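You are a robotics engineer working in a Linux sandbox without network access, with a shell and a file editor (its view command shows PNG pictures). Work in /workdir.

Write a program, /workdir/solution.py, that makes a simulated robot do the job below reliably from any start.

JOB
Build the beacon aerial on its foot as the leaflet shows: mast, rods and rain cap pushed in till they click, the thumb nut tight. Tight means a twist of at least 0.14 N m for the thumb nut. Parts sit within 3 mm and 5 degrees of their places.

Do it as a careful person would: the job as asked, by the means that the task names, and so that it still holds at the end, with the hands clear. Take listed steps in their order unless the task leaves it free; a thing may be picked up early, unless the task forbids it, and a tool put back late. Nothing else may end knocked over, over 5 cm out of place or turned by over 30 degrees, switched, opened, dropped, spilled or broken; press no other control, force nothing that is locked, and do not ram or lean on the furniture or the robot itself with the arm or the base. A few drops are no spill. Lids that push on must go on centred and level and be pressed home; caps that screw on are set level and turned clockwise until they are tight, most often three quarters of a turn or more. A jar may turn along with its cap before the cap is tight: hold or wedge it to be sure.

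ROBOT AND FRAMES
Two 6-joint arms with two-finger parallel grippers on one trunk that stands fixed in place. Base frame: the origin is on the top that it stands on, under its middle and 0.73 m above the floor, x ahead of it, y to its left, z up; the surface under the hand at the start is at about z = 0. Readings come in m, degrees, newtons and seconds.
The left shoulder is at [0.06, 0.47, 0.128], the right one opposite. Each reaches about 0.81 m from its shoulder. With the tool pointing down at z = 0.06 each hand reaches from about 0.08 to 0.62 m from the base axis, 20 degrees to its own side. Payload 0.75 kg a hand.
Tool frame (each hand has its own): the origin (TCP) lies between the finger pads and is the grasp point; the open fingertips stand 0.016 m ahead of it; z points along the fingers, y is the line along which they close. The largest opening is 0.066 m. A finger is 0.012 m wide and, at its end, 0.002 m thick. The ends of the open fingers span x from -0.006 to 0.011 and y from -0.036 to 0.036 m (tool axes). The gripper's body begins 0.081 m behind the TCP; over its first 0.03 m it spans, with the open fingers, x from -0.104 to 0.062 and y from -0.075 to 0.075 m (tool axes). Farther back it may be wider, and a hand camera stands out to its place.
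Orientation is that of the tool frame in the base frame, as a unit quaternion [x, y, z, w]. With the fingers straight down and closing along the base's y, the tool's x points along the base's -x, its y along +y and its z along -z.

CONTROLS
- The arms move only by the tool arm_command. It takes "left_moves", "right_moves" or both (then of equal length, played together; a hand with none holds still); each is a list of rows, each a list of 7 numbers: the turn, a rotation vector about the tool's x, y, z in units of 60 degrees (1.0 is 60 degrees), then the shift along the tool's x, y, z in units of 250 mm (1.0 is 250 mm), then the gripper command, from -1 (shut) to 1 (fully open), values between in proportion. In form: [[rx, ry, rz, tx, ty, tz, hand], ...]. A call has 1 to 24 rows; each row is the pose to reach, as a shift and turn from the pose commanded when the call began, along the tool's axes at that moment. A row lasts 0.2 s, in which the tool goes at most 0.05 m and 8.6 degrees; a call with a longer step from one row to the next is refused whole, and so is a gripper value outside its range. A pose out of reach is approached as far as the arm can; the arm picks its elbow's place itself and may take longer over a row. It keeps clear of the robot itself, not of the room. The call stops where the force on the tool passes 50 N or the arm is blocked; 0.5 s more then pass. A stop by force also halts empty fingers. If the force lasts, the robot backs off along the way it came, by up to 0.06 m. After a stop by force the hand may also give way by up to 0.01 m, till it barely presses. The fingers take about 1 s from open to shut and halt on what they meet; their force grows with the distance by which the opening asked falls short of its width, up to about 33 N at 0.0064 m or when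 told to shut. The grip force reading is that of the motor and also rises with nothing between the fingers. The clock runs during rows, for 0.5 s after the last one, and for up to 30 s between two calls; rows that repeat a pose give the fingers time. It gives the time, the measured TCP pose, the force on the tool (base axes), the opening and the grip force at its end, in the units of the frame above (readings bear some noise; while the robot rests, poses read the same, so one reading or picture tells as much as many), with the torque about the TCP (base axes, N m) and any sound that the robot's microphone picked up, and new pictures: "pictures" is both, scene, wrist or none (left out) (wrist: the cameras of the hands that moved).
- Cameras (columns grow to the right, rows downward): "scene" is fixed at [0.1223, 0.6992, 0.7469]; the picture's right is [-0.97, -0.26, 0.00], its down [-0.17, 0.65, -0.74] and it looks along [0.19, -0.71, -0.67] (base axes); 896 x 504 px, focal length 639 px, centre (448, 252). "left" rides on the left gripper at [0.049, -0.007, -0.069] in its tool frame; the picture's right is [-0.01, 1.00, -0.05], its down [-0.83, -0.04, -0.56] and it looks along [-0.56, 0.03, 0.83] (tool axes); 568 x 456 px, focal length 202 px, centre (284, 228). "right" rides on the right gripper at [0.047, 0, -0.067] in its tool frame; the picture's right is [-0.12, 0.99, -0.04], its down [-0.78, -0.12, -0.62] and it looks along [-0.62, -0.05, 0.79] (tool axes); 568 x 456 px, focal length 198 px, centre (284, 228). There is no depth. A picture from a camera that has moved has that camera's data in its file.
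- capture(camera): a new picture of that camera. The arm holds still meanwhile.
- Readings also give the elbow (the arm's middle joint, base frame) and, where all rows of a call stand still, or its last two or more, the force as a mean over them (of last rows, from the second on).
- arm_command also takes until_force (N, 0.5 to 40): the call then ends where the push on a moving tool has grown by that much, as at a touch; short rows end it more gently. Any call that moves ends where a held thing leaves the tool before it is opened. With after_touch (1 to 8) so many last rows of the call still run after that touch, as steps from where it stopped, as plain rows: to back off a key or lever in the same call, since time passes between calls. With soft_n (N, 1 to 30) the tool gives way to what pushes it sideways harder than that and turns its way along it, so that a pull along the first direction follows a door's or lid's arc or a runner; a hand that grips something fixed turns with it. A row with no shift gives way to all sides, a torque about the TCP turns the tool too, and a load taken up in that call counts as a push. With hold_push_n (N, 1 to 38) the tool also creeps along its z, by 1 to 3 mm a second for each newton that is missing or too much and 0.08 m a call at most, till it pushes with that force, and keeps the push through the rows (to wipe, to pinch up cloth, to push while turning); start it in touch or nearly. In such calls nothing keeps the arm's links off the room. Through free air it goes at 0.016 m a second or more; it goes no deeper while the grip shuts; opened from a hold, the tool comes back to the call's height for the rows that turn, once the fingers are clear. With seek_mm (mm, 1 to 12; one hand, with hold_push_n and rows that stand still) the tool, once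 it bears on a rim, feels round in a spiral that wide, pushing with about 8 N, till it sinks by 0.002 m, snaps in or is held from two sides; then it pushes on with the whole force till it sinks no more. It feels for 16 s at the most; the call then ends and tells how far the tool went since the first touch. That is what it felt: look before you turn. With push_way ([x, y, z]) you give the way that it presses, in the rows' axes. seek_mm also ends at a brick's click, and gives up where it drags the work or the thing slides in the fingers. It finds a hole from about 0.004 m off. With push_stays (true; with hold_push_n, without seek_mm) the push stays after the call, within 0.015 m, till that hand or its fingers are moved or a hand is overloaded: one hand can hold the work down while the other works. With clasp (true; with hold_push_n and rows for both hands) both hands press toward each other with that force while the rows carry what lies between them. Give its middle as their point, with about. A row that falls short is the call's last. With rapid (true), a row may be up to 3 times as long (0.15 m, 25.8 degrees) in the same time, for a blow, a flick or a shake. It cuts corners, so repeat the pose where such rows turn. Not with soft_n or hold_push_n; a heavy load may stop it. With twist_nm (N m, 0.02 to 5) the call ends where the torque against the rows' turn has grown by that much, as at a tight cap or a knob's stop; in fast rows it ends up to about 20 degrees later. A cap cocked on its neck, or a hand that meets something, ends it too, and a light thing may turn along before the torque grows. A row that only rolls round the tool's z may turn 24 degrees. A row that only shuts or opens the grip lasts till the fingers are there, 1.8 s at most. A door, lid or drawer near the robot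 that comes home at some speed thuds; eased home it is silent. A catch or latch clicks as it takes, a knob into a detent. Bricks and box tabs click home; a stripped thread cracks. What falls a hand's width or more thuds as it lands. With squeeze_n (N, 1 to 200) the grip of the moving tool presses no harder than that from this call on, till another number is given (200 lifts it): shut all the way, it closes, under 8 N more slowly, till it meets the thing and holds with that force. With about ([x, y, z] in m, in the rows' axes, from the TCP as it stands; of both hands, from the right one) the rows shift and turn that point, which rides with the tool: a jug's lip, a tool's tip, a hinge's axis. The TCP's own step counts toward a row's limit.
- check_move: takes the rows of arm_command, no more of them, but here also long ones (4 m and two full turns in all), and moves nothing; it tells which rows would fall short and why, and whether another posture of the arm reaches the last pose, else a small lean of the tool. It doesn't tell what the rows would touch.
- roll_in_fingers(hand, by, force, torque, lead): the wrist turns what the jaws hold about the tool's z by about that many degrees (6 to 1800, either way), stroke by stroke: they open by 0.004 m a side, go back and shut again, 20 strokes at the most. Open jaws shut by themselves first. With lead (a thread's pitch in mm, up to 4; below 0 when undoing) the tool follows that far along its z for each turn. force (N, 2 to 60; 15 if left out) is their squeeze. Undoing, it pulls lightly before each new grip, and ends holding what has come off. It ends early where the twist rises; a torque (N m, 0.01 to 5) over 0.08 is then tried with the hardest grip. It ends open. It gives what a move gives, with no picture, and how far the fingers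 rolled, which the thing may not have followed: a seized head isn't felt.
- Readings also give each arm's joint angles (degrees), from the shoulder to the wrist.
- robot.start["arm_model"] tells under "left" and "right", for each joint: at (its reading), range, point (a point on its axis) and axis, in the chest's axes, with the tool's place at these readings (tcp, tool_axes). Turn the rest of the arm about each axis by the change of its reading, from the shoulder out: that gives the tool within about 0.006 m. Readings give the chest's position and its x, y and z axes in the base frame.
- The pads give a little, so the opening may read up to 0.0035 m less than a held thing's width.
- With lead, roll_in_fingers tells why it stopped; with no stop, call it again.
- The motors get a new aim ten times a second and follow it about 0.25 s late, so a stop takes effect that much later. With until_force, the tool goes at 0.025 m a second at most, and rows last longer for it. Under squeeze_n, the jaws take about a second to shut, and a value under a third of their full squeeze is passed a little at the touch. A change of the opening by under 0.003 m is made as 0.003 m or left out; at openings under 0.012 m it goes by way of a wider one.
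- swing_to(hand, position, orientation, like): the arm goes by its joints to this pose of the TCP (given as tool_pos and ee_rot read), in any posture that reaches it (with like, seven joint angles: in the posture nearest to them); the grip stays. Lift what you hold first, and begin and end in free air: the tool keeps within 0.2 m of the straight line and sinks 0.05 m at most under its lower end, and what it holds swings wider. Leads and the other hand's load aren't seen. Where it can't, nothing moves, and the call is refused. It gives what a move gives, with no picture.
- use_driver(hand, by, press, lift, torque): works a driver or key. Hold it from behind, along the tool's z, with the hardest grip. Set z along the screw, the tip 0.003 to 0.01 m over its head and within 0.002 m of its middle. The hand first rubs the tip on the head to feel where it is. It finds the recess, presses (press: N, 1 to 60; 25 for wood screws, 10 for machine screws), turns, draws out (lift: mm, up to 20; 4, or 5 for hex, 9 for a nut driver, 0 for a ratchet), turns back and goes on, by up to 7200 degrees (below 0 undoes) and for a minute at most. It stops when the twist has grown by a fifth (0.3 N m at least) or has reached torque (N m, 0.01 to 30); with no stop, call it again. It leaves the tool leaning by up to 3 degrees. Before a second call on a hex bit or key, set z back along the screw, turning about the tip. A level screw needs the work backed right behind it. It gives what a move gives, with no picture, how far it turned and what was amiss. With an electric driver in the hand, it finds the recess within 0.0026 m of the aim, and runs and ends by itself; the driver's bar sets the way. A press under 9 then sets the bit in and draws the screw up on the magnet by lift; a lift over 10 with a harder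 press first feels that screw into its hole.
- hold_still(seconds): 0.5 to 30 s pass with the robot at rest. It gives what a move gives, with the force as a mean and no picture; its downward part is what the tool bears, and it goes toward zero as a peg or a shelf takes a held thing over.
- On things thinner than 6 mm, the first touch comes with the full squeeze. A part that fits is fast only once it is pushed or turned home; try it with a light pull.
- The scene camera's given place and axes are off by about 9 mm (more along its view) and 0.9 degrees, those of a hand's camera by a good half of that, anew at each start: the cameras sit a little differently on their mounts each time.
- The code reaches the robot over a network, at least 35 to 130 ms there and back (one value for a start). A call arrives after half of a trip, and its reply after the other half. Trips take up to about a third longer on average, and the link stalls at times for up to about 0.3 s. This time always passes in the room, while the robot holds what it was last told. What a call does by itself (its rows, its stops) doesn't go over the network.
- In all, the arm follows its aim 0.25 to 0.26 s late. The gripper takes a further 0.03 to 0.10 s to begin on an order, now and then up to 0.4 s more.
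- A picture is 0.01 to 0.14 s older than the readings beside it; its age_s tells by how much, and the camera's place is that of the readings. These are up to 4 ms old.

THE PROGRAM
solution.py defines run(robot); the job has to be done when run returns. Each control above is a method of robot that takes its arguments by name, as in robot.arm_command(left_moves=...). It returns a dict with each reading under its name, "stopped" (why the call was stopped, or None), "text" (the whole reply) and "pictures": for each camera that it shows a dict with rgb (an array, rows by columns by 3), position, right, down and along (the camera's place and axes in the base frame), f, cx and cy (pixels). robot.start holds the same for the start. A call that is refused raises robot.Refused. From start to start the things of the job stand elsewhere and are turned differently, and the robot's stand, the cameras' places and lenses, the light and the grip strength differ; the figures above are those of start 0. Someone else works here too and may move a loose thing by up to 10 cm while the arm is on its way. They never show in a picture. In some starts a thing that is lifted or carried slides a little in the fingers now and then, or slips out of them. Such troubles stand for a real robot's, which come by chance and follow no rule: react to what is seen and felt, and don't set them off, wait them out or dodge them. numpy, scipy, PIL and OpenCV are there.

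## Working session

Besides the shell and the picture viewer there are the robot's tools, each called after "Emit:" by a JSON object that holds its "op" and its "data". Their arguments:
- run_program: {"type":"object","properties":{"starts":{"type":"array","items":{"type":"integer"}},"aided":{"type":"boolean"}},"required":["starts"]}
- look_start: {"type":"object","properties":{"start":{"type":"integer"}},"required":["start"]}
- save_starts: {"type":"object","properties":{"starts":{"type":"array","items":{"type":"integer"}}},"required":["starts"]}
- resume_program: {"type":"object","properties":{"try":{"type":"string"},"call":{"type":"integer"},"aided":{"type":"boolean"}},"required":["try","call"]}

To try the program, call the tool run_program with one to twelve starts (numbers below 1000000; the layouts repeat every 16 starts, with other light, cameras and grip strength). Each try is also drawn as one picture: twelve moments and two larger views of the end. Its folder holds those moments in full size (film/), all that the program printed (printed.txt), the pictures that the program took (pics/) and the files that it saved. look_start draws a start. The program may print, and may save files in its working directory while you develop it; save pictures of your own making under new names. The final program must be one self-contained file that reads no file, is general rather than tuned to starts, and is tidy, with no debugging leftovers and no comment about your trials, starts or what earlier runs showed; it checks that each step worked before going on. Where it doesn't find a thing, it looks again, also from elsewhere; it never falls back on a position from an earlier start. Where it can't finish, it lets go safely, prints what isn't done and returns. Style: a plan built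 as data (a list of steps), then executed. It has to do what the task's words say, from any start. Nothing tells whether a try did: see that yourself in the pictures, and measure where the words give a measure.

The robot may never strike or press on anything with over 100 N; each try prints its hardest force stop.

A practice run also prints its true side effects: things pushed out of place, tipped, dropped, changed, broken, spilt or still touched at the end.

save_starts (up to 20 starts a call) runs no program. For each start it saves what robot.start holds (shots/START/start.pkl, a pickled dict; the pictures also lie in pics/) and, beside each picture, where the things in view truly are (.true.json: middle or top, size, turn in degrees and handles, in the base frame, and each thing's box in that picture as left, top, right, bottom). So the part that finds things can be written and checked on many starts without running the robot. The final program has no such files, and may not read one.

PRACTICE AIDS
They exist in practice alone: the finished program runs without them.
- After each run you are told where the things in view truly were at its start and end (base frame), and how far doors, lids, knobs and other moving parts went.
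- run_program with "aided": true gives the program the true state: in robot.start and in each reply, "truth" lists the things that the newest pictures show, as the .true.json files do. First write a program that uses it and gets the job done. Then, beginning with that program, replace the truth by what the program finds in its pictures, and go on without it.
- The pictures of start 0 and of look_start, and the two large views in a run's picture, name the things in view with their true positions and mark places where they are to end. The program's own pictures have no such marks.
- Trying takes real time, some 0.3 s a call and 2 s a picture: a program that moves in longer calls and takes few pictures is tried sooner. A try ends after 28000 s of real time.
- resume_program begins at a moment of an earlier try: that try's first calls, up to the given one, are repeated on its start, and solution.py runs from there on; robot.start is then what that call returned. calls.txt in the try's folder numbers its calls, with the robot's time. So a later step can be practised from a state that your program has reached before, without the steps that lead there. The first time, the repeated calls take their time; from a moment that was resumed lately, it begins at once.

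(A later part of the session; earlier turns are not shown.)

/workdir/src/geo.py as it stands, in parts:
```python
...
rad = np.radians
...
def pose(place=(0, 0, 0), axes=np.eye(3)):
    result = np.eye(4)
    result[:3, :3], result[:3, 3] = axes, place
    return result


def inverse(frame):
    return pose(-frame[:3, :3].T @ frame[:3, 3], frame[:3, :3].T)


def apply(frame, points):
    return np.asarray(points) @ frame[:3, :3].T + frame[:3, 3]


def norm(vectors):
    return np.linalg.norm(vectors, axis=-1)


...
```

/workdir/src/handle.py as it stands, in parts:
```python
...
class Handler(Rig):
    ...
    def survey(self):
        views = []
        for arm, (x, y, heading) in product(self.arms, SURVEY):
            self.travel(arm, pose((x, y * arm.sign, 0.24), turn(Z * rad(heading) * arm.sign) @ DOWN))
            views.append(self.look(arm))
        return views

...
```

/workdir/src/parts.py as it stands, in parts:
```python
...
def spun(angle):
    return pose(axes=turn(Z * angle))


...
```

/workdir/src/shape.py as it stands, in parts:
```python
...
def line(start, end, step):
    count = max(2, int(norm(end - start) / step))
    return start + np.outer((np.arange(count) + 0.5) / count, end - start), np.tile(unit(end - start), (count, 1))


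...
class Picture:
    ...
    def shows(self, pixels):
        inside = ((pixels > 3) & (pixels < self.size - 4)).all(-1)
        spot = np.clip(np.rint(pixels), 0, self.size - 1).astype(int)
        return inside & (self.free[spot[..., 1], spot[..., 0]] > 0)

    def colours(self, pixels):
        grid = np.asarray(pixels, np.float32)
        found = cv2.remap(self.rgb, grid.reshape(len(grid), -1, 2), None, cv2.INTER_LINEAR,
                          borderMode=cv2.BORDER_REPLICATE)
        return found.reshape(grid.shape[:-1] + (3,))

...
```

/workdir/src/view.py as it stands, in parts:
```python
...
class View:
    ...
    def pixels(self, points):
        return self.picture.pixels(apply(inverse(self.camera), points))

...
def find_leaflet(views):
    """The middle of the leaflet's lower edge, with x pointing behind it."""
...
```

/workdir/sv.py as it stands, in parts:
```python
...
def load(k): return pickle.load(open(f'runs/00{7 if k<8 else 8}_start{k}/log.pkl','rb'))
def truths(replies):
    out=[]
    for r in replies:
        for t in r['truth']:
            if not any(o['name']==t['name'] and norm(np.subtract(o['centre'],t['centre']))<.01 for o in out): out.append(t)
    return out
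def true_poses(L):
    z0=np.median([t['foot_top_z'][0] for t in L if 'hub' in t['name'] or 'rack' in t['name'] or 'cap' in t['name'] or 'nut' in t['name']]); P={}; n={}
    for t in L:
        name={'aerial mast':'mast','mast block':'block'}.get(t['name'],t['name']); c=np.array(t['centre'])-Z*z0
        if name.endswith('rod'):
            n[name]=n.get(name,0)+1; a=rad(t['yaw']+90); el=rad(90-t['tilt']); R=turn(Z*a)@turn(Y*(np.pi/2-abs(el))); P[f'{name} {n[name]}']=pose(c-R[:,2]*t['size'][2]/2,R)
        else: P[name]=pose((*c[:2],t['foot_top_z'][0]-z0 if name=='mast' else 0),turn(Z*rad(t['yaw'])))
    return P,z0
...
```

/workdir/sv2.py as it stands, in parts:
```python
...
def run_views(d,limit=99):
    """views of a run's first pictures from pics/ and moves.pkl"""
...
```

```bash
cd /workdir && cat src/handle.py src/build.py
```

```text
SURVEY = ((0.42, 0.42, 0), (0.4, 0.22, 0), (0.33, 0.04, 0), (0.18, 0.1, -10), (0.15, 0.25, -75), (0.2, 0.36, 0))
SLIDES = (3, 9)


class Handler(Rig):
    """Finds, takes and puts down loose things."""

    def __init__(self, robot):
        super().__init__(robot)
        self.hold = None

    def survey(self):
        views = []
        for arm, (x, y, heading) in product(self.arms, SURVEY):
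            self.travel(arm, pose((x, y * arm.sign, 0.24), turn(Z * rad(heading) * arm.sign) @ DOWN))
            views.append(self.look(arm))
        return views

    def lookouts(self, place):
        """Hands and poses from which to look for something: first over that place, then all over the table."""
        spots = [(arm, place[0] - 0.03, place[1] + aside, 0) for arm in self.arms for aside in (-0.06, 0.06)
                 if arm.sign * place[1] >= 0]
        spots += sorted(((arm, x, y * arm.sign, heading * arm.sign) for arm, (x, y, heading) in product(self.arms, SURVEY)),
                        key=lambda spot: -spot[0].sign * place[1])
        for arm, x, y, heading in spots:
            tools = [arm.raised(pose((max(x, 0.15), y, 0), turn(Z * rad(heading)) @ DOWN), z) for z in (0.2, 0.24, 0.28)]
            gaps = self.room.clearance(arm, tools, OPEN)[0]
            if gaps.max() > 0.015:
                yield arm, tools[np.argmax(gaps > 0.015)]

    def locate(self, name, near):
        """Looks for a thing that has not been seen, or is not where it was thought to be."""
        views = []
        for arm, tool in self.lookouts(near):
            arm.opening = OPEN
            self.travel(arm, tool)
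            views.append(self.look(arm))
            for group in find(kind_of(name), views[-3:], partial(self.room.is_vacant, name)) if len(views) > 1 else ():
                note("LOCATED", name, group[0].place[:3, 3] * 1e3, support(group), "was", near * 1e3)  # dev
                return self.belief.adopt(name, group)
        raise Trouble(f"the {name} is nowhere to be seen")

    def approach(self, names, hold, shifts, place, leaps=()):
        """Brings the open fingers to a hold at place(), looking for things on the way. Tells whether any is there."""
        arm = hold.arm

        def tool(shift):
            return pose(shift) @ place() @ hold.spin @ hold.grasp.tool

        arm.opening = OPEN
        self.travel(arm, tool(shifts[-1]))
        for shift, within, tries, slack in ((shifts[1], 0.003, 3, 3), (shifts[0], 0.002, 3, 1), (0 * Z, 0.001, 6, 1)):
            view = self.look(arm)
            if not any([self.track(view, name, slack, leaps) for name in names]):
                return False
            arm.opening = hold.grasp.opening
            self.glide(arm, tool(shift), within, tries)
        return True

    def pick(self, name, hold):
        """Takes a thing up. Tells whether it lay where it was thought to."""
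        arm, belief, shifts = hold.arm, self.belief, lying_berth(name, None).shifts
        if not self.approach([name], hold, shifts, lambda: belief[name], SLIDES):
            return False
        self.set_fingers(arm, 0)
        note("grip", name, "%.1f of %.1f" % (arm.width * 1e3, hold.grasp.width * 1e3))  # dev
        if not hold.grasp.fits(arm.width):
            self.set_fingers(arm, hold.grasp.opening)
            return False
        arm.holds, self.hold = name, hold
        belief.put(name, inverse(belief.tool(arm)) @ belief[name] @ hold.spin, spread(2, 3))
        lifted = pose(shifts[-1] + 0.005 * Z) @ belief.tool(arm)
        self.steer(arm, lifted)
        self.sight_load(self.look(arm))
        return True

    def sight_load(self, view):
        """Sees how the thing lies in the fingers now."""
        arm = view.arm
        if not (self.hold.grasp.fits(arm.width) and self.track(view, arm.holds, leaps=SLIDES)):
            raise Trouble(f"the {arm.holds} is not in the fingers as it was taken")

    def let_go(self, rise):
        arm = self.hold.arm
        self.belief.put(arm.holds, self.belief.tool(arm) @ self.belief[arm.holds], spread(1.5, 2))
        arm.holds = None
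        self.withdraw(self.hold, rise)

    def withdraw(self, hold, rise):
        self.set_fingers(hold.arm, hold.grasp.opening)
        self.steer(hold.arm, pose(rise * Z) @ self.belief.tool(hold.arm))

    def put_down(self, hold, spot):
        arm, name, belief = hold.arm, hold.arm.holds, self.belief
        rise = lying_berth(name, spot).shifts[-1][2]

        def tool(gap):
            return pose(gap * Z) @ spot @ hold.spin @ inverse(belief[name])

        self.travel(arm, tool(0.04))
        belief.loosen(name, spread(1, 1))
        self.track(self.look(arm), name, leaps=SLIDES)
        self.glide(arm, tool(0.007), 0.002)
        self.push(arm, tool, 0.003, 2)
        self.let_go(rise)
        if not is_rod(name):
            belief.stand(name, belief[name], 0, 2)

    def relay(self, name, carry):
        """Takes a thing to the carry's spot, or only up if it has none. Tells whether the thing was found."""
        note("PLAN", name, carry.take.arm.side, "%.1f" % carry.merit, None if carry.spot is None else carry.spot[:3, 3] * 1e3)  # dev
        if not self.pick(name, carry.take):
            self.locate(name, self.belief[name][:3, 3])
            return False
        if carry.spot is not None:
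            self.put_down(carry.give, carry.spot)
        return True

    def fetch(self, name, berth):
        """Takes a thing up so that it can be brought to a berth, and returns the hold that it will have there."""
        choosy = True
        for _ in range(6):
            carry = plan_carry(self.room, name, berth, choosy)
            if not carry:
                self.locate(name, self.belief[name][:3, 3])
            elif self.relay(name, carry):
                if carry.spot is None:
                    return carry.give
                choosy = False
        raise Trouble(f"the {name} could not be taken up")

    def put_away(self):
        """Puts what is held on the nearest free spot."""
        arm, name = self.hold.arm, self.hold.arm.holds
        grasp = Grasp(inverse(self.belief[name]), self.hold.grasp.width, 0)
        for spot in free_spots(self.room, name, arm.read[:3, 3], AERIAL_ROOM):
            hold = best_hold(self.room, arm, name, grasp, lying_berth(name, spot))
            if hold:
                return self.put_down(hold, spot)
        raise Trouble(f"there is no room to put the {name} down")


@dataclass
class Step:
    """A part, the part that takes it, its seat on that, and how it is made fast. Lengths are in mm.

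    The two meet at depth before the seat. The part rests short of the seat till it is made fast.
    """

    part: str
    base: str
    seat: np.ndarray
    depth: float
    short: float
    finish: str

    def berth(self, belief):
        place = belief[self.base] @ pose(self.seat[:3, 3] * belief.mm, self.seat[:3, :3])
        if is_rod(self.part):
            return Berth(place, [0.022 * place[:3, 2], 0.025 * place[:3, 2] + 0.04 * Z])
        return Berth(place, [(max(self.depth, 20) + 18) * belief.mm * Z])


def rod_steps(kind, hub, sides):
    return [Step(f"{kind} {number}", hub, spun(rad(side)) @ pose(13.3 * X + 12.2 * Z) @ LYING, 12, 2, "click")
            for number, side in enumerate(sides, 1)]


PLAN = [
    Step("reflector hub", "foot", pose(40 * Z), 48, 0, "rest"),
    *rod_steps("reflector rod", "reflector hub", (270, 180, 0, 90)),
    Step("mast", "foot", pose(65.5 * Z), 22.5, 2, "click"),
    Step("feed hub", "mast", pose(100.3 * Z), 45, 0, "rest"),
    Step("thumb nut", "feed hub", pose(26 * Z), 19, 5.5, "screw"),
    *rod_steps("dipole rod", "feed hub", (0, 90, 270, 180)),
    Step("rain cap", "feed hub", pose(26 * Z), 8, 2, "click"),
]
# Where to aim, in mm beside the seat's axis, when a part does not go in at once.
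AIMS = ((0, 0), (0, 0), (0, 0), (1.5, 0), (-1.5, 0), (0, 1.5), (0, -1.5), (3, 0), (-3, 0))
PITCH = 0.001
TIGHT_TWIST, AIMED_TWIST = 0.18, 0.23


class Builder(Handler):
    """Carries out the plan."""

    def take_stock(self):
        """Finds the foot, the leaflet and all parts. Rods are numbered from the foot outward."""
        views, belief, room = self.survey(), self.belief, self.room
        names = ["foot", *sorted((step.part for step in PLAN), key=lambda name: not is_rod(name))]
        for kind, alike in groupby(names, kind_of):
            for name, group in zip(alike, find(kind, views, partial(room.is_vacant, kind))):
                belief.adopt(name, group)
            if kind == "foot":
                room.add_leaflet(find_leaflet(views))
        for name in names:
            if name not in belief.things:
                places = [belief[other][:3, 3] for other in belief.things if kind_of(other) == kind_of(name)]
                self.locate(name, np.mean(places or [MIDDLE], 0))
            room.add_holder(name)
        for name, other in combinations(names, 2):
            if kind_of(name) == kind_of(other) and belief.from_foot(name) > belief.from_foot(other):
                belief.swap(name, other)

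    def in_the_way(self):
        """The loose parts that the growing aerial would run into or shut in."""
        later, names, rods, passing = deepcopy(self.room), [], [], []
        for step in PLAN:
            name, belief, berth = step.part, later.belief, step.berth(later.belief)
            shape, place = belief.shape(name), belief[name]
            if belief.from_foot(name) < AERIAL_ROOM:
                now, then = (holds(room, name, lying_berth(name, place)) for room in (self.room, later))
                run_into = distances(passing, lift_path(shape, place, 0)).min() < 0.012
                shut_in = distances(rods, lift_path(shape, place)).min() < 0.01
                if run_into or shut_in or now and (not then or then[0].merit < now[0].merit - 0.5):
                    names.append(name)
            if is_rod(name):
                rods.append((shape, berth.place))
                passing += [(shape, pose(shift) @ berth.place) for shift in berth.shifts]
            belief.put(name, berth.place, spread(1, 1))
        return names

    def set_aside(self, name):
        later = deepcopy(self.belief)
        for step in PLAN:
            berth = step.berth(later)
            if step.part == name:
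                break
            later.put(step.part, berth.place, spread(1, 1))
        carry = plan_aside(self.room, name, berth)
        if carry and not self.relay(name, carry):
            raise Trouble(f"the {name} has been moved")

    def offset(self, step):
        """The part's pose in the frame of its seat."""
        place = self.belief[step.part]
        for arm in self.arms:
            place = self.belief.tool(arm) @ place if arm.holds == step.part else place
        return inverse(step.berth(self.belief).place) @ place

    def is_within(self, step, gap):
        """Whether the part is in line with its seat and no more than gap (mm) short of it."""
        offset = self.offset(step)
        return norm(offset[:2, 3]) < 0.005 and -0.009 < offset[2, 3] < gap * self.belief.mm and offset[2, 2] > 0.98

    def sight_joint(self, step, arm, slack):
        """Looks at the part and at what takes it. Tells whether the part is seen."""
        belief, view = self.belief, self.look(arm)
        belief.loosen(step.part, spread(slack, slack))
        if step.base != "foot":
            belief.loosen(step.base, spread(0.2 * slack, np.multiply([0.3, 0.3, 2], slack)))
        seen = self.sight_load(view) is None if arm.holds else self.track(view, step.part, leaps=SLIDES)
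        self.track(view, step.base)
        return seen

    def insert(self, step, hold):
        """Lines the held part up with its seat, pushes it in and lets go of it."""
        belief, arm, depth = self.belief, hold.arm, step.depth * self.belief.mm

        def tool(gap, aim=(0, 0)):
            return step.berth(belief).place @ pose((aim[0] / 1000, aim[1] / 1000, gap)) @ hold.spin @ inverse(belief[step.part])

        self.travel(arm, pose(step.berth(belief).shifts[-1]) @ tool(0))
        for gap, slack in ((0.016, 1), (0.01, 0.3)):
            self.sight_joint(step, arm, slack)
            self.glide(arm, tool(depth + gap), 0.002)
        for aim in AIMS:
            self.sight_joint(step, arm, 0.3)
            self.glide(arm, tool(depth + 0.007, aim), 0.002)
            gap = self.push(arm, partial(tool, aim=aim), depth, 30 if step.finish == "click" else 12)
            note("TRY", step.part, aim, "gap %.1f" % (gap * 1e3), self.clicked)  # dev
            if self.clicked or gap < (step.short + 2.5) * belief.mm:
                self.sight_joint(step, arm, 1); report(self, "SEATED", step)  # dev
                self.let_go(0.06)
                return self.sight_seated(step, arm)
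            self.glide(arm, tool(depth + 0.01), 0.002)
            self.sight_joint(step, arm, 1)
        raise Trouble(f"the {step.part} does not go in")

    def sight_seated(self, step, arm):
        """Looks for the part at its seat, and elsewhere if it has not stayed there."""
        place = step.berth(self.belief).place
        self.belief.put(step.part, place @ pose(step.short * self.belief.mm / 2 * Z), spread([1, 1, 2], 2))
        if not self.sight_joint(step, arm, 1):
            self.steer(arm, pose(0.03 * Z) @ self.belief.tool(arm) @ spun(rad(15)))
            if not self.sight_joint(step, arm, 1):
                self.locate(step.part, place[:3, 3])
        report(self, "RESULT", step)  # dev

    def come_to(self, step, hold, gap):
        """Brings the open fingers to a hold on a part that is that far short of its seat."""
        shifts = lying_berth(step.part, None).shifts
        if not self.approach([step.base, step.part], hold, shifts, lambda: step.berth(self.belief).place @ pose(gap * Z)):
            raise Trouble(f"the {step.base} is not to be seen")

    def press_home(self, step):
        """Pushes on a shoulder of a part that is in but not home, with the arm that gives way least."""
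        belief, gap = self.belief, (step.short + 3) * self.belief.mm
        berth = lying_berth(step.part, step.berth(belief).place @ pose(gap * Z))

        def merit(hold):
            return hold.merit - 500 * hold.arm.give(berth.place @ hold.spin @ hold.grasp.tool, berth.place[:3, 2])

        hold = max(holds(self.room, step.part, berth, bearings(step.part, belief.mm)), key=merit, default=None)
        if not hold:
            raise Trouble(f"no hand gets at the {step.part}")
        note("PRESS", step.part, hold.arm.side)  # dev
        self.come_to(step, hold, gap)
        self.set_fingers(hold.arm, 0)
        self.push(hold.arm, lambda gap: step.berth(belief).place @ pose(gap * Z) @ hold.spin @ hold.grasp.tool, 1, 33)
        self.withdraw(hold, 0.06)
        self.sight_seated(step, hold.arm)

    def tighten(self, step):
        """Runs the nut down stroke by stroke. Tells whether it has taken the twist of a tight one."""
        belief = self.belief
        hold, first, last = plan_stroke(self.room, step.part, step.berth(belief))
        arm = hold.arm
        note("STROKE", arm.side, first, last, hold.merit)  # dev

        def tool(degrees, sink=0):
            return pose(-sink * Z) @ step.berth(belief).place @ hold.spin @ spun(-rad(degrees)) @ hold.grasp.tool

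        def grip(start, end):
            self.follow(arm, [tool(angle) for angle in sweep_angles(start, end)], arm.lead)
            self.track(self.look(arm), step.base)
            self.glide(arm, tool(end), 0.0012, 4)
            self.set_fingers(arm, 0)
            if not hold.grasp.fits(arm.width):
                self.withdraw(hold, 0.06)
                self.sight_seated(step, arm)
                raise Trouble(f"the fingers missed the {step.part}")

        self.come_to(step, hold, 0)
        at, twist_nm = 0, 0
        for _ in range(int(1.6 * 360 * step.short * belief.mm / PITCH / (last - first)) + 2):
            grip(at, first)
            lead = arm.lead
            stroke = [tool(angle, 0.0005 + PITCH * (angle - first) / 360) for angle in sweep_angles(first, last)]
            if self.follow(arm, stroke, lead, may_stop=["torque"], twist_nm=0.13)["stopped"]:
                twist_nm = self.wring(arm, step.berth(belief).place)
            note("stroke", "roll %.0f" % np.degrees(arm.angles[5]), "w %.1f" % (arm.width * 1e3), arm.force, twist_nm, truth_of("thumb nut"))  # dev
            self.set_fingers(arm, hold.grasp.opening)
            at = min(range(first, last + 30), key=lambda angle: norm(belief.angles(arm, tool(angle)) - arm.angles))
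            if twist_nm > TIGHT_TWIST:
                break
        self.withdraw(hold, 0.03)
        self.sight_seated(step, arm)
        return twist_nm > TIGHT_TWIST

    def wring(self, arm, axis):
        """Turns the gripped nut on in small steps till it takes the twist aimed at. Returns the most that it took."""
        about, most = inverse(self.belief.tool(arm)) @ axis, 0
        for _ in range(25):
            twists = []
            for degrees in (1.2, 0):
                self.play(arm, [arm.commanded @ about @ spun(-rad(degrees)) @ inverse(about)])
                twists.append(-arm.torque @ arm.read[:3, 2])
            most = max(most, np.mean(twists))
            note("wring %.2f %.2f" % tuple(twists), "roll %.1f" % np.degrees(arm.angles[5]))  # dev
            if most > AIMED_TWIST:
                break
        return most

    def mount(self, step):
        """Does what is left of a step, and checks it."""
        if not self.is_within(step, step.depth - 3):
            self.insert(step, self.fetch(step.part, step.berth(self.belief)))
        if not self.is_within(step, step.depth - 3):
            raise Trouble(f"the {step.part} has not stayed in")
        if step.finish == "screw":
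            checkpoint(self, 100)  # dev
            fast = self.tighten(step)
        else:
            if not (self.clicked if step.finish == "click" else self.is_within(step, 4.5)):
                self.press_home(step)
            fast = self.clicked or step.finish == "rest"
        if not (fast and self.is_within(step, 4.5)):
            raise Trouble(f"the {step.part} is not home")

    def free_hands(self):
        """After trouble: notes what has been lost, and puts down what is still held."""
        for arm in self.arms:
            name = arm.holds
            if not name:
                self.set_fingers(arm, min(max(arm.opening, arm.width + 0.019), OPEN))
                continue
            self.set_fingers(arm, 0)
            step = next(step for step in PLAN if step.part == name)
            if arm.width < 0.004:
                self.let_go(0.02)
                self.locate(name, self.belief[name][:3, 3])
            elif self.is_within(step, step.depth - 3):
                self.let_go(0.06)
            else:
                self.put_away()

    def persist(self, action, subject):
        """Tries an action till it goes through without trouble. Tells whether it did."""
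        for attempt in range(6):
            try:
                if attempt:
                    self.free_hands()
                action(subject)
                return True
            except Trouble as trouble:
                print(f"Trouble: {trouble}.")
                note("TROUBLE", trouble); checkpoint(self, 200 + _n[0])  # dev
        return False

    def build(self, done):
        """Goes through the plan, and adds each step that has worked to done."""
        self.take_stock()
        for name in self.in_the_way():
            self.persist(self.set_aside, name)
        for step in PLAN:
            self.clicked = False
            if not self.persist(self.mount, step):
                break
            done.append(step)

    def stand_back(self):
        self.persist(lambda arms: self.free_hands(), self.arms)
        for arm in self.arms:
            self.persist(self.park, arm)


def run(robot):
    builder, done = Builder(robot), []
    try:
        builder.build(done)
    except Trouble as trouble:
        print(f"Trouble: {trouble}.")
    builder.stand_back()
    left = [step.part for step in PLAN[len(done):]]
    print(f"Not done: {', '.join(left)}." if left else "The aerial is built.")
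```

```bash
cd /workdir && cat src/grasps.py src/paths.py src/arm.py; cat sv2.py d1.py
```

```text
@dataclass(eq=False)
class Grasp:
    """The tool's pose in a thing's frame, the thing's width there, and how well that suits the work."""

    tool: np.ndarray
    width: float
    merit: float

    @property
    def opening(self):
        return min(self.width + 0.019, OPEN)

    def fits(self, width):
        return -0.005 < width - self.width < 0.003


MIDDLE = np.array([0.3, 0, 0])
AERIAL_ROOM = 0.26
GRIP_HEIGHTS = {"reflector hub": 13, "feed hub": 13, "mast": 80, "thumb nut": 10, "rain cap": 13}


def grasps_across(along, width):
    """Grasps of a lying rod from above."""
    return [Grasp(pose(along * Z, turn(Y * rad(90 + lean))) @ spun(rad(flip)) @ pose((-0.003, 0, -depth / 1000)),
                  width, -abs(lean - 15) / 40 - flip / 300 - (depth - 8) / 25)
            for flip, lean, depth in product((0, 180), (-10, 2, 15, 28), (8, 12.5))]


def grasps_on_end(height, width, merits):
    """Grasps of a standing thing, leaning so that the camera is low and sees under it."""
    return [Grasp(pose(height * Z, DOWN @ turn(-Y * rad(lean))) @ pose((-0.0035, 0, -0.015)), width, merit)
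            for lean, merit in merits.items()]


def grasps(name, mm):
    """The grasps by which a thing is carried."""
    width = 2 * max(half for _, half, _, _ in SOLIDS[kind_of(name)]) * mm
    if is_rod(name):
        return grasps_across(31 * mm, width)
    merits = {0: 0, 5: -0.3, 10: -0.7, 15: -1.2} if name == "thumb nut" else {0: -0.9, 15: -0.4, 30: 0, 42: -0.1}
    return grasps_on_end(GRIP_HEIGHTS[name] * mm, width, merits)


def bearings(name, mm):
    """The grasps in which the fingers bear on a shoulder of the thing, so that they cannot slide."""
    if is_rod(name):
        return grasps_across(47 * mm, 8 * mm)
    height, width = {"mast": (101, 14), "rain cap": (32, 0)}.get(name, (13, 50))
    return grasps_on_end(height * mm, width * mm, {0: 0, 8: -0.2, 16: -0.6, 28: -1.2})


@dataclass
class Berth:
    """A pose of a thing, and the shifts from it by which the hand comes and goes."""

    place: np.ndarray
    shifts: list


@dataclass
class Hold:
    """How an arm holds a thing at a berth."""

    arm: Arm
    grasp: Grasp
    spin: np.ndarray
    roll: float
    merit: float

    def merit_with(self, other):
        return self.merit + other.merit - 0.06 * abs(self.roll - other.roll)


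def lying_berth(name, place):
    rise = 0.1 if name == "mast" else 0.055
    return Berth(place, [0.008 * Z, rise / 2 * Z, rise * Z])


def best_hold(room, arm, name, grasp, berth):
    """The best turn of the hand about the thing's axis; nothing if none will do."""
    options = []
    for angle in range(0, 360, 15 if is_round(name) else 90):
        tool = berth.place @ spun(rad(angle)) @ grasp.tool
        if tool[2, 2] < -0.55:
            tools = [tool] + [pose(shift) @ tool for shift in berth.shifts]
            postures = [arm.solve(each) for each in tools]
            ease = min(map(arm.ease, postures))
            merit = grasp.merit - 1.2 * np.exp(-ease / 8) - 2 * tool[2, 1] ** 2 - 0.1 * abs(postures[0][3])
            if ease > 0:
                options.append((merit, angle, postures[0][5], tools))
    best = None
    for merit, angle, roll, tools in sorted(options, key=lambda option: -option[0]):
        if best and merit < best.merit:
            break
        overhead = [arm.raised(tools[-1], height) for height in np.arange(tools[-1][2, 3] + 0.03, 0.2, 0.03)]
        gaps, heights = room.clearance(arm, tools + overhead, grasp.opening, but=[name])
        merit -= 2 * np.exp(-gaps.min() / 0.004)
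        if gaps.min() > 0.002 and heights.min() > 0.001 and not (best and merit < best.merit):
            best = Hold(arm, grasp, spun(rad(angle)), roll, merit)
    return best


def holds(room, name, berth, choices=None):
    """The holds that will do at a berth, best first, by the grasps for carrying unless others are given."""
    choices = product(room.arms, choices or grasps(name, room.belief.mm))
    found = (best_hold(room, arm, name, grasp, berth) for arm, grasp in choices)
    return sorted(filter(None, found), key=lambda hold: -hold.merit)


def free_spots(room, name, near, apart):
    """Poses on the bare table, nearest to a point first, no nearer to the foot than apart."""
    shape, foot = room.belief.shape(name), room.belief["foot"][:3, 3]
    rest = pose(axes=turn(Y * rad(91))) @ pose((-0.0066, 0, -0.031)) if is_rod(name) else np.eye(4)
    bodies = room.bodies([name]) + room.racks
    centres = np.array(list(product(np.arange(0.075, 0.5, 0.025), np.arange(-0.45, 0.46, 0.025), [0])))
    centres = centres[(distances(bodies, centres) > (0.095 if name == "mast" else 0.045)) & (norm(centres - foot) > apart)]
    for centre in centres[np.argsort(norm(centres - near))]:
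        for heading in range(0, 360 if is_rod(name) else 1 if is_round(name) else 90, 30):
            place = pose(centre) @ spun(rad(heading)) @ rest
            points = lift_path(shape, place)
            if points[:, 0].min() > 0.02 and distances(bodies, points, 0.03).min() > 0.022:
                yield place


@dataclass
class Carry:
    """The holds with which a thing is taken and given, and the spot on the table where it is left, if any."""

    merit: float
    take: Hold
    give: Hold
    spot: np.ndarray = None


def relays(room, name, takes, gives, spots):
    """Ways to put a thing on one of the spots, so that it can be taken from there with the grasp of one of gives."""
    def leg(ends, spot):
        pairs = ((end, best_hold(room, end.arm, name, end.grasp, lying_berth(name, spot))) for end in ends[:3])
        return next((Carry(end.merit_with(here), end, here) for end, here in pairs if here), None)

    for spot in spots:
        if all(any(norm((spot[:3, 3] - end.arm.shoulder)[:2]) < 0.7 for end in ends[:3]) for ends in (takes, gives)):
            first = leg(takes, spot)
            second = first and leg(gives, spot)
            if second:
                yield Carry(0.5 * first.merit + second.merit - 0.5, first.take, first.give, spot)


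def both_ends(room, name, berth):
    choices = grasps(name, room.belief.mm)
    return [holds(room, name, end, choices) for end in (lying_berth(name, room.belief[name]), berth)]


def plan_carry(room, name, berth, choosy):
    """The best way to take a thing to a berth, or to a spot on the table where it changes hands."""
    takes, gives = both_ends(room, name, berth)
    options = [Carry(take.merit_with(give), take, give) for take, give in product(takes, gives)
               if take.arm is give.arm and take.grasp is give.grasp]
    if takes and gives and not any(option.merit > 2 * gives[0].merit - 0.8 or not choosy for option in options):
        options += islice(relays(room, name, takes, gives, free_spots(room, name, (0.2, 0, 0), 0)), 20)
    return max(options, key=lambda option: option.merit, default=None)


def plan_aside(room, name, berth):
    """The best way to put a thing clear of the aerial, if possible where it can go straight to its berth later."""
    takes, gives = both_ends(room, name, berth)
    for ends in (gives, takes):
        spots = free_spots(room, name, room.belief[name][:3, 3], AERIAL_ROOM)
        options = list(islice(relays(room, name, takes, ends, spots), 12))
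        if options:
            return max(options, key=lambda option: option.merit)
    return None


def sweep_angles(start, end):
    return np.linspace(start, end, int(abs(end - start) / 8) + 2)[1:]


def plan_stroke(room, name, berth):
    """The hold that turns a nut farthest, and the clockwise degrees from it at which a stroke begins and ends."""
    def end(hold, sign):
        angle, before = 0, hold.roll
        while True:
            tool = berth.place @ hold.spin @ spun(-rad(angle + 8 * sign)) @ hold.grasp.tool
            angles = hold.arm.solve(tool)
            if hold.arm.ease(angles) < 0 or abs(angles[5]) > rad(148) or abs(angles[5] - before) > 1:
                return angle
            if room.clearance(hold.arm, [tool], hold.grasp.opening, but=[name])[0] < 0.001:
                return angle
            angle, before = angle + 8 * sign, angles[5]

    strokes = [(hold, end(hold, -1), end(hold, 1)) for hold in holds(room, name, berth)]
    return max(strokes, key=lambda stroke: stroke[2] - stroke[1] + 60 * stroke[0].merit)


ROW_SHIFT, ROW_TURN = 0.045, rad(8.3)


def rows_needed(poses):
    steps = np.array([twist(inverse(a) @ b) for a, b in zip(poses, poses[1:])])
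    return np.maximum(norm(steps[:, :3]) / ROW_SHIFT, norm(steps[:, 3:]) / ROW_TURN)


def straight(start, end, pace=1.0):
    """Poses one row apart from start, which is left out, to end."""
    count, whole = int(rows_needed([start, end])[0] / pace) + 1, twist(inverse(start) @ end)
    return [start @ nudge(whole * (row + 1) / count) for row in range(count)]


def sweep(arm, start, end, height, roll_at):
    """Poses from start to end by the joints, no lower than height. The wrist rolls at that share of the way, if given."""
    stops = first, last = arm.solve(start), arm.solve(end)
    if roll_at is not None:
        halt = (first + roll_at * (last - first))[:5]
        stops = first, np.r_[halt, first[5]], np.r_[halt, last[5]], last
    poses = [start]
    for a, b in zip(stops, stops[1:]):
        count = int(8.4 * rows_needed([arm.forward(angles) for angles in np.linspace(a, b, 9)]).max()) + 2
        for angles in np.linspace(a, b, count)[1:]:
            poses += straight(poses[-1], arm.raised(arm.forward(angles), height))
    return poses[1:]


def route(room, arm, start, end):
    """The lowest way up, across and down from start to end that keeps clear of everything."""
    best, most = None, -np.inf
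    for height, roll_at in product((0.1, 0.14, 0.18, 0.22, 0.26, 0.3, 0.34), (None, 0.5, 0, 1)):
        over_start, over_end = arm.raised(start, height), arm.raised(end, height)
        up, down = straight(start, over_start, 0.8), straight(over_end, end, 0.6)
        across = sweep(arm, over_start, over_end, height, roll_at)
        gaps = np.minimum(*room.clearance(arm, [start, *up, *across, *down], arm.width, carrying=True))
        places = np.array([start, *up, *across, *down])[:, :2, 3]
        needed = np.minimum(*(gaps[end] - 0.004 + 0.6 * norm(places - places[end]) for end in (0, -1)))
        spare = min((gaps - np.minimum(needed, 0.028)).min(), min(arm.ease(arm.solve(each)) + 3 for each in across) / 1000)
        if spare > most:
            best, most = up + across + down, spare
        if spare >= 0:
            break
    return best, most


def box_points(low, high, gap):
    counts = np.ceil((np.subtract(high, low)) / gap).astype(int) + 1
    grid = np.stack(np.meshgrid(*map(np.linspace, low, high, counts)), -1).reshape(-1, 3)
    return grid[((grid == low) | (grid == high)).any(1)] / 1000


HAND_BOXES = (((-46, -75, -100), (22, 75, -78)), ((-32, -38, -160), (32, 38, -100)), ((-25, -32, -225), (25, 32, -160)),
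              ((-120, -28, -145), (-40, 28, -92)))
HAND_POINTS = np.vstack([box_points(low, high, 19) for low, high in HAND_BOXES])
CAMERA_POINTS = box_points((-11, -11, -22), (11, 11, 0), 11)
FINGER_SECTIONS = ((16, -0.6, 9.2, 0, 1.6), (8, -3.5, 10.8, 0.8, 5), (0, -6.5, 12.4, 1.6, 9), (-14, -12, 15, 3, 15),
                   (-30, -18, 18, 5, 28), (-46, -24, 20, 6, 32), (-64, -30, 20, 8, 32))
FINGER_POINTS = [(x, out, z) for z, back, front, inner, outer in FINGER_SECTIONS
                 for x in (back, (back + front) / 2, front) for out in (inner, outer)]
OPEN = 0.066
STALL_LAG = 0.05


class Arm:
    """Kinematics of one arm, and what was last read from it and asked of it."""

    ELBOW_BEND = np.arctan(0.2)
    SAG = rad([0, 0.8, 0.2, 0, 0, 0])
    STIFFNESS = np.array([55, 265, 230, 70, 130, 50])
    EASY = rad([[-140, -80, 28, -100, 15, -168], [140, 66, 170, 100, 121, 168]])

    def __init__(self, side, start):
        model = start["arm_model"][side]
        chain = np.vstack([np.array(model["point"])[[1, 3, 5]], model["tcp"]])
        self.side, self.sign = side, 1 if side == "left" else -1
        self.shoulder = chain[0] + start["chest position"]
        self.lengths = norm(np.diff(chain, axis=0))
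        self.take(start)
        self.commanded, self.opening, self.holds = self.read, OPEN, None
        self.friction, self.wound = rad([0.15, 0.55, 0.25, 0.15, 0.15, 0.15]), np.zeros(6)
        self.mount = inverse(self.read) @ Picture(start["pictures"][side]).stated

    def take(self, reply):
        side, mirror = self.side, -self.sign
        self.read = pose(reply[f"{side}_tool_pos"], Rotation.from_quat(reply[f"{side}_ee_rot"]).as_matrix())
        self.angles = rad(np.delete(reply[f"{side}_joint angles"], 2)) * [mirror, 1, 1, mirror, 1, mirror]
        self.width, self.torque = reply[f"{side}_width"], np.array(reply[f"{side}_torque"])
        self.force = np.array(reply[f"{side}_wrist_force"])  # dev

    def order(self, tool):
        """Notes a command, and how far it winds each joint up against its friction."""
        self.wound = np.clip(self.wound + self.solve(tool) - self.solve(self.commanded), -self.friction, self.friction)
        self.commanded = pose(tool[:3, 3], turn(turn_vector(tool)))

    @property
    def lead(self):
        """How far each joint's command is ahead of its reading."""
        return wrap(self.solve(self.commanded) - self.solve(self.read))

    def chain(self, angles):
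        """The tool's pose, and a point and the axis of each joint."""
        upper, fore, hand = self.lengths
        waist = turn(Z * angles[0])
        elbow = self.shoulder + waist @ turn(Y * (angles[1] + self.ELBOW_BEND))[:, 2] * upper
        forearm = waist @ turn(Y * (angles[1] + angles[2])) @ turn(Z * angles[3])
        wrist = elbow + forearm[:, 2] * fore
        tool = forearm @ turn(Y * angles[4]) @ turn(Z * angles[5])
        points = np.array([self.shoulder, self.shoulder, elbow, wrist, wrist, wrist])
        axes = np.array([Z, waist[:, 1], waist[:, 1], forearm[:, 2], forearm[:, 1], tool[:, 2]])
        return pose(wrist + tool[:, 2] * hand, tool), points, axes

    def forward(self, angles):
        return self.chain(angles)[0]

    def rates(self, angles):
        """Shift and turn of the tool, in its own axes, for each joint."""
        tool, points, axes = self.chain(angles)
        return np.hstack([np.cross(axes, tool[:3, 3] - points) @ tool[:3, :3], axes @ tool[:3, :3]]).T

    def give(self, tool, way):
        """How far the tool gives way for each newton with which it pushes that way."""
        levers = self.rates(self.solve(tool))[:3].T @ (way @ tool[:3, :3])
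        return levers ** 2 @ (1 / self.STIFFNESS)

    def solve(self, tool):
        """Joint angles for a pose; a pose out of reach gives the stretched arm."""
        upper, fore, hand = self.lengths
        wrist = tool[:3, 3] - tool[:3, 2] * hand - self.shoulder
        reach = np.clip(norm(wrist), 0.05, upper + fore - 1e-6)
        waist = np.arctan2(wrist[1], wrist[0])
        lift = np.arctan2(norm(wrist[:2]), wrist[2]) - np.arccos((upper ** 2 + reach ** 2 - fore ** 2) / (2 * upper * reach))
        bend = np.arccos((reach ** 2 - upper ** 2 - fore ** 2) / (2 * upper * fore))
        rest = (turn(Z * waist) @ turn(Y * (lift + bend))).T @ tool[:3, :3]
        return np.array([waist, lift - self.ELBOW_BEND, bend + self.ELBOW_BEND, np.arctan2(rest[1, 2], rest[0, 2]),
                         np.arccos(np.clip(rest[2, 2], -1, 1)), np.arctan2(rest[2, 1], -rest[2, 0])])

    def ease(self, angles):
        """Degrees left to the nearest joint limit, or till the hand's bracket meets the forearm."""
        bracket = max(rad(140) - abs(angles[5]), rad(98) - angles[4])
        return np.degrees(min((angles - self.EASY[0]).min(), (self.EASY[1] - angles).min(), bracket))

    def raised(self, tool, height):
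        """The pose lifted to that height, and drawn toward the shoulder if the arm would have to stretch."""
        tool = pose(Z * max(height - tool[2, 3], 0)) @ tool
        wrist = tool[:3, 3] - tool[:3, 2] * self.lengths[2] - self.shoulder
        excess = norm(wrist[:2]) - np.sqrt(max((0.99 * self.lengths[:2].sum()) ** 2 - wrist[2] ** 2, 0.01))
        return pose(-max(excess, 0) * unit(wrist * [1, 1, 0])) @ tool

    def body(self, tool, opening):
        """Points on the hand and forearm, each with the room it needs around it."""
        _, joints, _ = self.chain(self.solve(tool))
        fingers = [Fingers(opening).corners(FINGER_POINTS, side) for side in (1, -1)]
        groups = [(apply(tool, np.vstack(fingers)), 0.0), (apply(tool, HAND_POINTS), 0.009),
                  (apply(tool @ self.mount, CAMERA_POINTS), 0.005), (np.linspace(joints[2], joints[3], 12), 0.04)]
        return np.vstack([points for points, _ in groups]), np.concatenate([np.full(len(p), r) for p, r in groups])
exec(open('sv.py').read())
from PIL import Image
def run_views(d,limit=99):
    """views of a run's first pictures from pics/ and moves.pkl"""
    start=pickle.load(open('shots/4/start.pkl','rb')); M=pickle.load(open(d+'/moves.pkl','rb'))
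    def pic(f): return dict(json.load(open(f[:-3]+'json')),rgb=np.array(Image.open(f))[:,:,:3])
    arms={s:Arm(s,start) for s in('left','right')}; B=Belief(arms.values()); V=[]; cal=set()
    for f in sorted(glob.glob(d+'/pics/*t.png'))[2:2+limit]:
        s=f.split('_')[-1][:-4]; p=pic(f); arm=arms[s]; st=Picture(p).stated
        m=min((m for m in M if m['side']==s and m['rows']==1),key=lambda m:norm((m['read']@arm.mount-st)[:3,3])+.1*norm((m['read']@arm.mount-st)[:3,0]))
        arm.read,arm.angles,arm.width=m['read'],m['angles'],.0659
        if s not in cal:
            arm.mount=inverse(arm.read)@st; arm.mount=inverse(fit(Picture(p),Fingers(arm.width),inverse(arm.mount),carried(spread(4,.33),arm.mount)).frame); cal.add(s)
        V.append(View(B,arm,p)); V[-1].f=f
    return B,V
def run(robot):
    if STATE: b,i0=restore(robot,STATE); i0=b.__dict__.get('at',i0)
    else: b=Builder(robot); i0=None
    try:
        if i0 is None: b.take_stock(); b.at=-1; checkpoint(b,99); i0=-1
        if i0<0:
            way=b.in_the_way(); note('ASIDE',way)
            for name in way: b.persist(b.set_aside,name)
        for i in range(max(i0,0),13):
            if i!=i0: b.clicked=False
            b.at=i; checkpoint(b,i)
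            if not b.persist(b.mount,PLAN[i]): note('FAILED',i); break
        else: note('ALL DONE'); b.at=13; checkpoint(b,13)
    except Trouble as t: note('FAILED',t)
    b.stand_back()
```

```bash
cd /workdir && grep -n "paper" old/src_025/*.py; sed -n '/def tinted/,/def match/p;/def find_leaflet/,$p' old/src_025/view.py; cat an23.py | head -30; cat sv.py; nproc
```

```text
old/src_025/parts.py:31:    "paper": ((-0.7, -0.3, -0.45), (1.0, 0.0, -0.02)),
old/src_025/view.py:138:    scores = sum(view.match(points, directions, {"paper": points + 0.01 * X}, headings) ** 0.5 for view in views)
    def tinted(self, colour, pixels):
        red, green, blue = np.moveaxis(np.log((self.picture.colours(pixels) + 4) / (self.wood + 4)), -1, 0)
        tints = np.maximum(red, blue), red - green, green - blue
        return np.all([(least < tint) & (tint < most) for tint, least, most in zip(tints, *TINTS[colour])], 0)

    def match(self, points, directions, patches, headings):
def find_leaflet(views):
    """The middle of the leaflet's lower edge, with x pointing behind it."""
    points, directions = line(-0.2 * Y + 0.003 * Z, 0.2 * Y + 0.003 * Z, 0.008)
    headings = rad(np.arange(-36, 36.1, 1.5))
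    scores = sum(view.match(points, directions, {"paper": points + 0.01 * X}, headings) ** 0.5 for view in views)
    scores[:, TABLE[::2, 0, 0] < 0.35] = 0
    index, row, column = np.unravel_index(scores.argmax(), scores.shape)
    return pose(TABLE[2 * row, 2 * column]) @ spun(headings[index])
exec(open('sv.py').read()); exec(''.join(open(f'src/{n}.py').read() for n in('rig','handle','build')))
import time
def desc(n,h,pl):
    T=pl@h.spin@h.grasp.tool; g=h.grasp.tool
    return '%s%s%.0f/r%.0f'%(h.arm.side[0].upper(),'f' if is_rod(n) and g[2,0]>0 else '',np.degrees(np.arcsin(-g[2,2] if is_rod(n) else g[0,2])),abs(np.degrees(np.arcsin(T[2,1]))))
def world(k):
    start,log=load(k); arms=[Arm(s,start) for s in('left','right')]; B=Belief(arms); P=true_poses(truths([start]+log))[0]; B.values['size'][:]=SC[k]; R=Room(B,arms)
    B.put('foot',pickle.load(open(f'v/B{k}.pkl','rb'))['values']['foot'],spread(1,1))
    for kd in('reflector rod','dipole rod'):
        ns=sorted(n for n in P if kind_of(n)==kd); P.update(zip(ns,sorted([P[n] for n in ns],key=lambda p:norm((p-B['foot'])[:3,3]))))
    for n in P:
        if kind_of(n) in PATCHES: B.put(n,P[n],spread(1,1)); R.add_holder(n)
    R.add_leaflet(P['leaflet']@spun(rad(90))@pose(-.095*X) if 'leaflet' in P else {7:pose((.634,.122,0))@spun(-.16),9:pose((.652,-.028,0))@spun(-.21),12:pose((.619,-.082,0)),15:pose((.631,.02,0))@spun(-.18)}[k])
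    b=Builder.__new__(Builder); b.arms,b.belief,b.room=arms,B,R
    return b
if __name__=='__main__':
  for k in map(int,sys.argv[1:]):
    b=world(k); B,R=b.belief,b.room; t0=time.time(); print(k,end=' ')
    def relay(n,c): B.values[n]=c.spot; print('aside',n,c.spot[:2,3],'%.1f'%-c.merit,end=' '); return True
    b.relay=relay; way=b.in_the_way(); print(way,end=' ')
    for n in way: b.set_aside(n)
    for st in PLAN:
        n=st.part; be=st.berth(B); o=plan_carry(R,n,be,True)
        if o is None: print('|',n,'FAIL',end=' ')
        else:
            m=o.merit
            if o.spot is not None: B.values[n]=o.spot; o=plan_carry(R,n,be,False); print('|>',end=''); assert o.spot is None
            h,g=o.take,o.give; a=pose(lying_berth(n,B[n]).shifts[-1])@B[n]@h.spin@h.grasp.tool; h.arm.holds=n; B.values[n]=inverse(h.grasp.tool); h.arm.width=h.grasp.width
            rt,sp=route(R,h.arm,a,pose(be.shifts[-1])@be.place@g.spin@g.grasp.tool); h.arm.holds=None
            print('|',desc(n,g,be.place),'%.1f'%-m,*(['ROUTE%.0f'%(sp*1e3)] if sp<0 else []),end='')
exec(open('dev.py').read())
from lay import FOOT
SC=[.985,.995,.983,.935,.964,.985,.958,.935,.958,.946,.973,.952,.997,.954,.964,.935]
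def load(k): return pickle.load(open(f'runs/00{7 if k<8 else 8}_start{k}/log.pkl','rb'))
def truths(replies):
    out=[]
    for r in replies:
        for t in r['truth']:
            if not any(o['name']==t['name'] and norm(np.subtract(o['centre'],t['centre']))<.01 for o in out): out.append(t)
    return out
def true_poses(L):
    z0=np.median([t['foot_top_z'][0] for t in L if 'hub' in t['name'] or 'rack' in t['name'] or 'cap' in t['name'] or 'nut' in t['name']]); P={}; n={}
    for t in L:
        name={'aerial mast':'mast','mast block':'block'}.get(t['name'],t['name']); c=np.array(t['centre'])-Z*z0
        if name.endswith('rod'):
            n[name]=n.get(name,0)+1; a=rad(t['yaw']+90); el=rad(90-t['tilt']); R=turn(Z*a)@turn(Y*(np.pi/2-abs(el))); P[f'{name} {n[name]}']=pose(c-R[:,2]*t['size'][2]/2,R)
        else: P[name]=pose((*c[:2],t['foot_top_z'][0]-z0 if name=='mast' else 0),turn(Z*rad(t['yaw'])))
    return P,z0
def survey(k):
    start,log=load(k); arms={s:Arm(s,start) for s in('left','right')}; B=Belief(arms.values()); V=[]
    for s,arm in arms.items():
        arm.mount=inverse(fit(Picture(start['pictures'][s]),Fingers(arm.width),inverse(arm.mount),carried(spread(4,.33),arm.mount)).frame); V.append(View(B,arm,start['pictures'][s]))
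    for r in log:
        arm=arms[r['side']]; arm.take(r); V.append(View(B,arm,r['pictures'][arm.side]))
    return B,V,true_poses(truths([start]+log))[0]
def items(pat,name,held=None,minshare=.6):
    out=[]
    for f in sorted(glob.glob(pat)):
        r=pickle.load(open(f,'rb'))
        for n,ft in r['fits'].items():
            if kind_of(n)==name and ft['share']>minshare and (held is None or (r['holds']==n)==held):
                p=Picture(r['data']); Fingers(r['width']).cover(p,inverse(r['mount'])); bl=[]
                for so,fr in ft['blockers']: sh=Shape([]); sh.solids=so; bl.append((sh,fr))
                out.append(dict(p=p,frame=ft['frame'].copy(),f=f,frame0=ft['frame'].copy(),cam=r['camera'],blockers=bl,mount=r['mount'],size=ft['size'],r=r,name=n))
    return out
2
```

```bash
cd /workdir && cat > an49.py <<'EOF'
__name__='x'; exec(open('an23.py').read()); exec(open('sv2.py').read().split('\n',1)[1])
out=[]
for k in sys.argv[1:]:
    if k.isdigit(): B,V,P=survey(int(k)); kk=int(k)
    else: B,V=run_views(k,10); kk=int(k.split('start')[1])%16; s,l=load(kk); P=true_poses(truths([s]+l))[0]
    T=P['leaflet']@spun(rad(90))@pose(-.095*X) if 'leaflet' in P else {7:pose((.634,.122,0))@spun(-.16),9:pose((.652,-.028,0))@spun(-.21),12:pose((.619,-.082,0)),15:pose((.631,.02,0))@spun(-.18)}[kk]
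    F=find_leaflet(V); d=inverse(T)@F
    pts=line(-0.2 * Y + 0.003 * Z, 0.2 * Y + 0.003 * Z, 0.008)[0]; tt=[]
    for v in V:
        px=v.pixels(apply(T,pts+.012*X)); ok=v.picture.shows(px)
        if ok.sum()>10:
            r,g,b=np.log((v.picture.colours(px[ok])+4)/(v.wood+4)).T; tt.append(np.median([np.maximum(r,b),r-b,r+b-2*g],1))
    print(k,'true',T[:2,3].round(2),'err',(d[:2,3]*1e3).round(),'%.0f'%np.degrees(np.arctan2(d[1,0],d[0,0])),'tint',np.min(tt,0).round(2),np.max(tt,0).round(2),len(tt),flush=True)
    if norm(d[:2,3])>.03:
        v=max(V,key=lambda v:v.picture.shows(v.pixels(apply(T,pts))).sum()+v.picture.shows(v.pixels(apply(F,pts))).sum()); im=v.picture.rgb.astype(np.uint8).copy()
        for fr,c in((T,(0,255,0)),(F,(255,0,0))):
            for p in v.pixels(apply(fr,pts)): cv2.circle(im,(int(p[0]),int(p[1])),1,c,-1)
        out.append(im)
if out: Image.fromarray(np.hstack(out[:3])).save('v/a.png')
EOF
rm -f v/a.png; python3 an49.py $(seq 0 15) runs/025_start5 runs/025_start10 runs/025_start1 runs/025_start3
```

```text
0 true [0.58 0.07] err [ 28. -13.] 2 tint [-0.17 -0.1  -0.05] [-0.02  0.03  0.02] 9
1 true [ 0.61 -0.04] err [57.  4.] 8 tint [-0.07 -0.24 -0.05] [0.57 0.06 0.05] 9
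2 true [0.56 0.03] err [-18. -24.] 4 tint [-0.48 -0.19 -0.04] [ 0.38 -0.    0.06] 9
3 true [0.55 0.09] err [-25.  46.] 3 tint [ 0.04 -0.15  0.05] [ 0.36 -0.09  0.09] 9
4 true [0.58 0.15] err [  6. -21.] -1 tint [-0.29 -0.14 -0.04] [ 0.18  0.02 -0.03] 10
5 true [ 0.55 -0.03] err [-195.  147.] -37 tint [-0.09 -0.17 -0.03] [0.34 0.01 0.06] 10
6 true [ 0.5  -0.07] err [ 8. 22.] 0 tint [-0.25 -0.12 -0.06] [ 0.27 -0.01 -0.  ] 10
7 true [0.63 0.12] err [ 22. -45.] 0 tint [-0.19 -0.2  -0.01] [0.5  0.03 0.02] 9
8 true [ 0.52 -0.14] err [-19.   3.] -1 tint [ 0.23 -0.19  0.05] [ 0.54 -0.15  0.08] 11
9 true [ 0.65 -0.03] err [-9. 29.] -1 tint [-0.12 -0.17 -0.05] [0.43 0.04 0.06] 10
10 true [ 0.58 -0.11] err [-240.  103.] -28 tint [-0.3  -0.13 -0.08] [ 0.3  -0.01  0.  ] 9
11 true [0.58 0.03] err [-217.   81.] -46 tint [-0.06 -0.26 -0.02] [ 0.46 -0.    0.09] 8
12 true [ 0.62 -0.08] err [33.  9.] 10 tint [-0.06 -0.25 -0.01] [ 0.32 -0.01  0.03] 9
13 true [ 0.59 -0.  ] err [-252.   96.] -4 tint [-0.22 -0.21 -0.02] [0.35 0.02 0.08] 10
14 true [ 0.56 -0.06] err [-2.  8.] 1 tint [ 0.11 -0.16 -0.12] [ 0.33 -0.11 -0.08] 10
15 true [0.63 0.02] err [-279.  -23.] 9 tint [ 0.37 -0.23 -0.08] [ 0.54 -0.12 -0.03] 10
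runs/025_start5 true [ 0.55 -0.03] err [-186.  150.] -22 tint [-0.08 -0.17 -0.03] [0.34 0.01 0.05] 8
runs/025_start10 true [ 0.58 -0.11] err [-237.  109.] -28 tint [-0.3  -0.13 -0.08] [ 0.3  -0.01  0.01] 8
runs/025_start1 true [ 0.61 -0.04] err [54. 12.] 6 tint [-0.07 -0.24 -0.05] [0.56 0.06 0.04] 8
runs/025_start3 true [0.55 0.09] err [-24.  -8.] 3 tint [ 0.26 -0.15  0.07] [ 0.37 -0.11  0.09] 8
```

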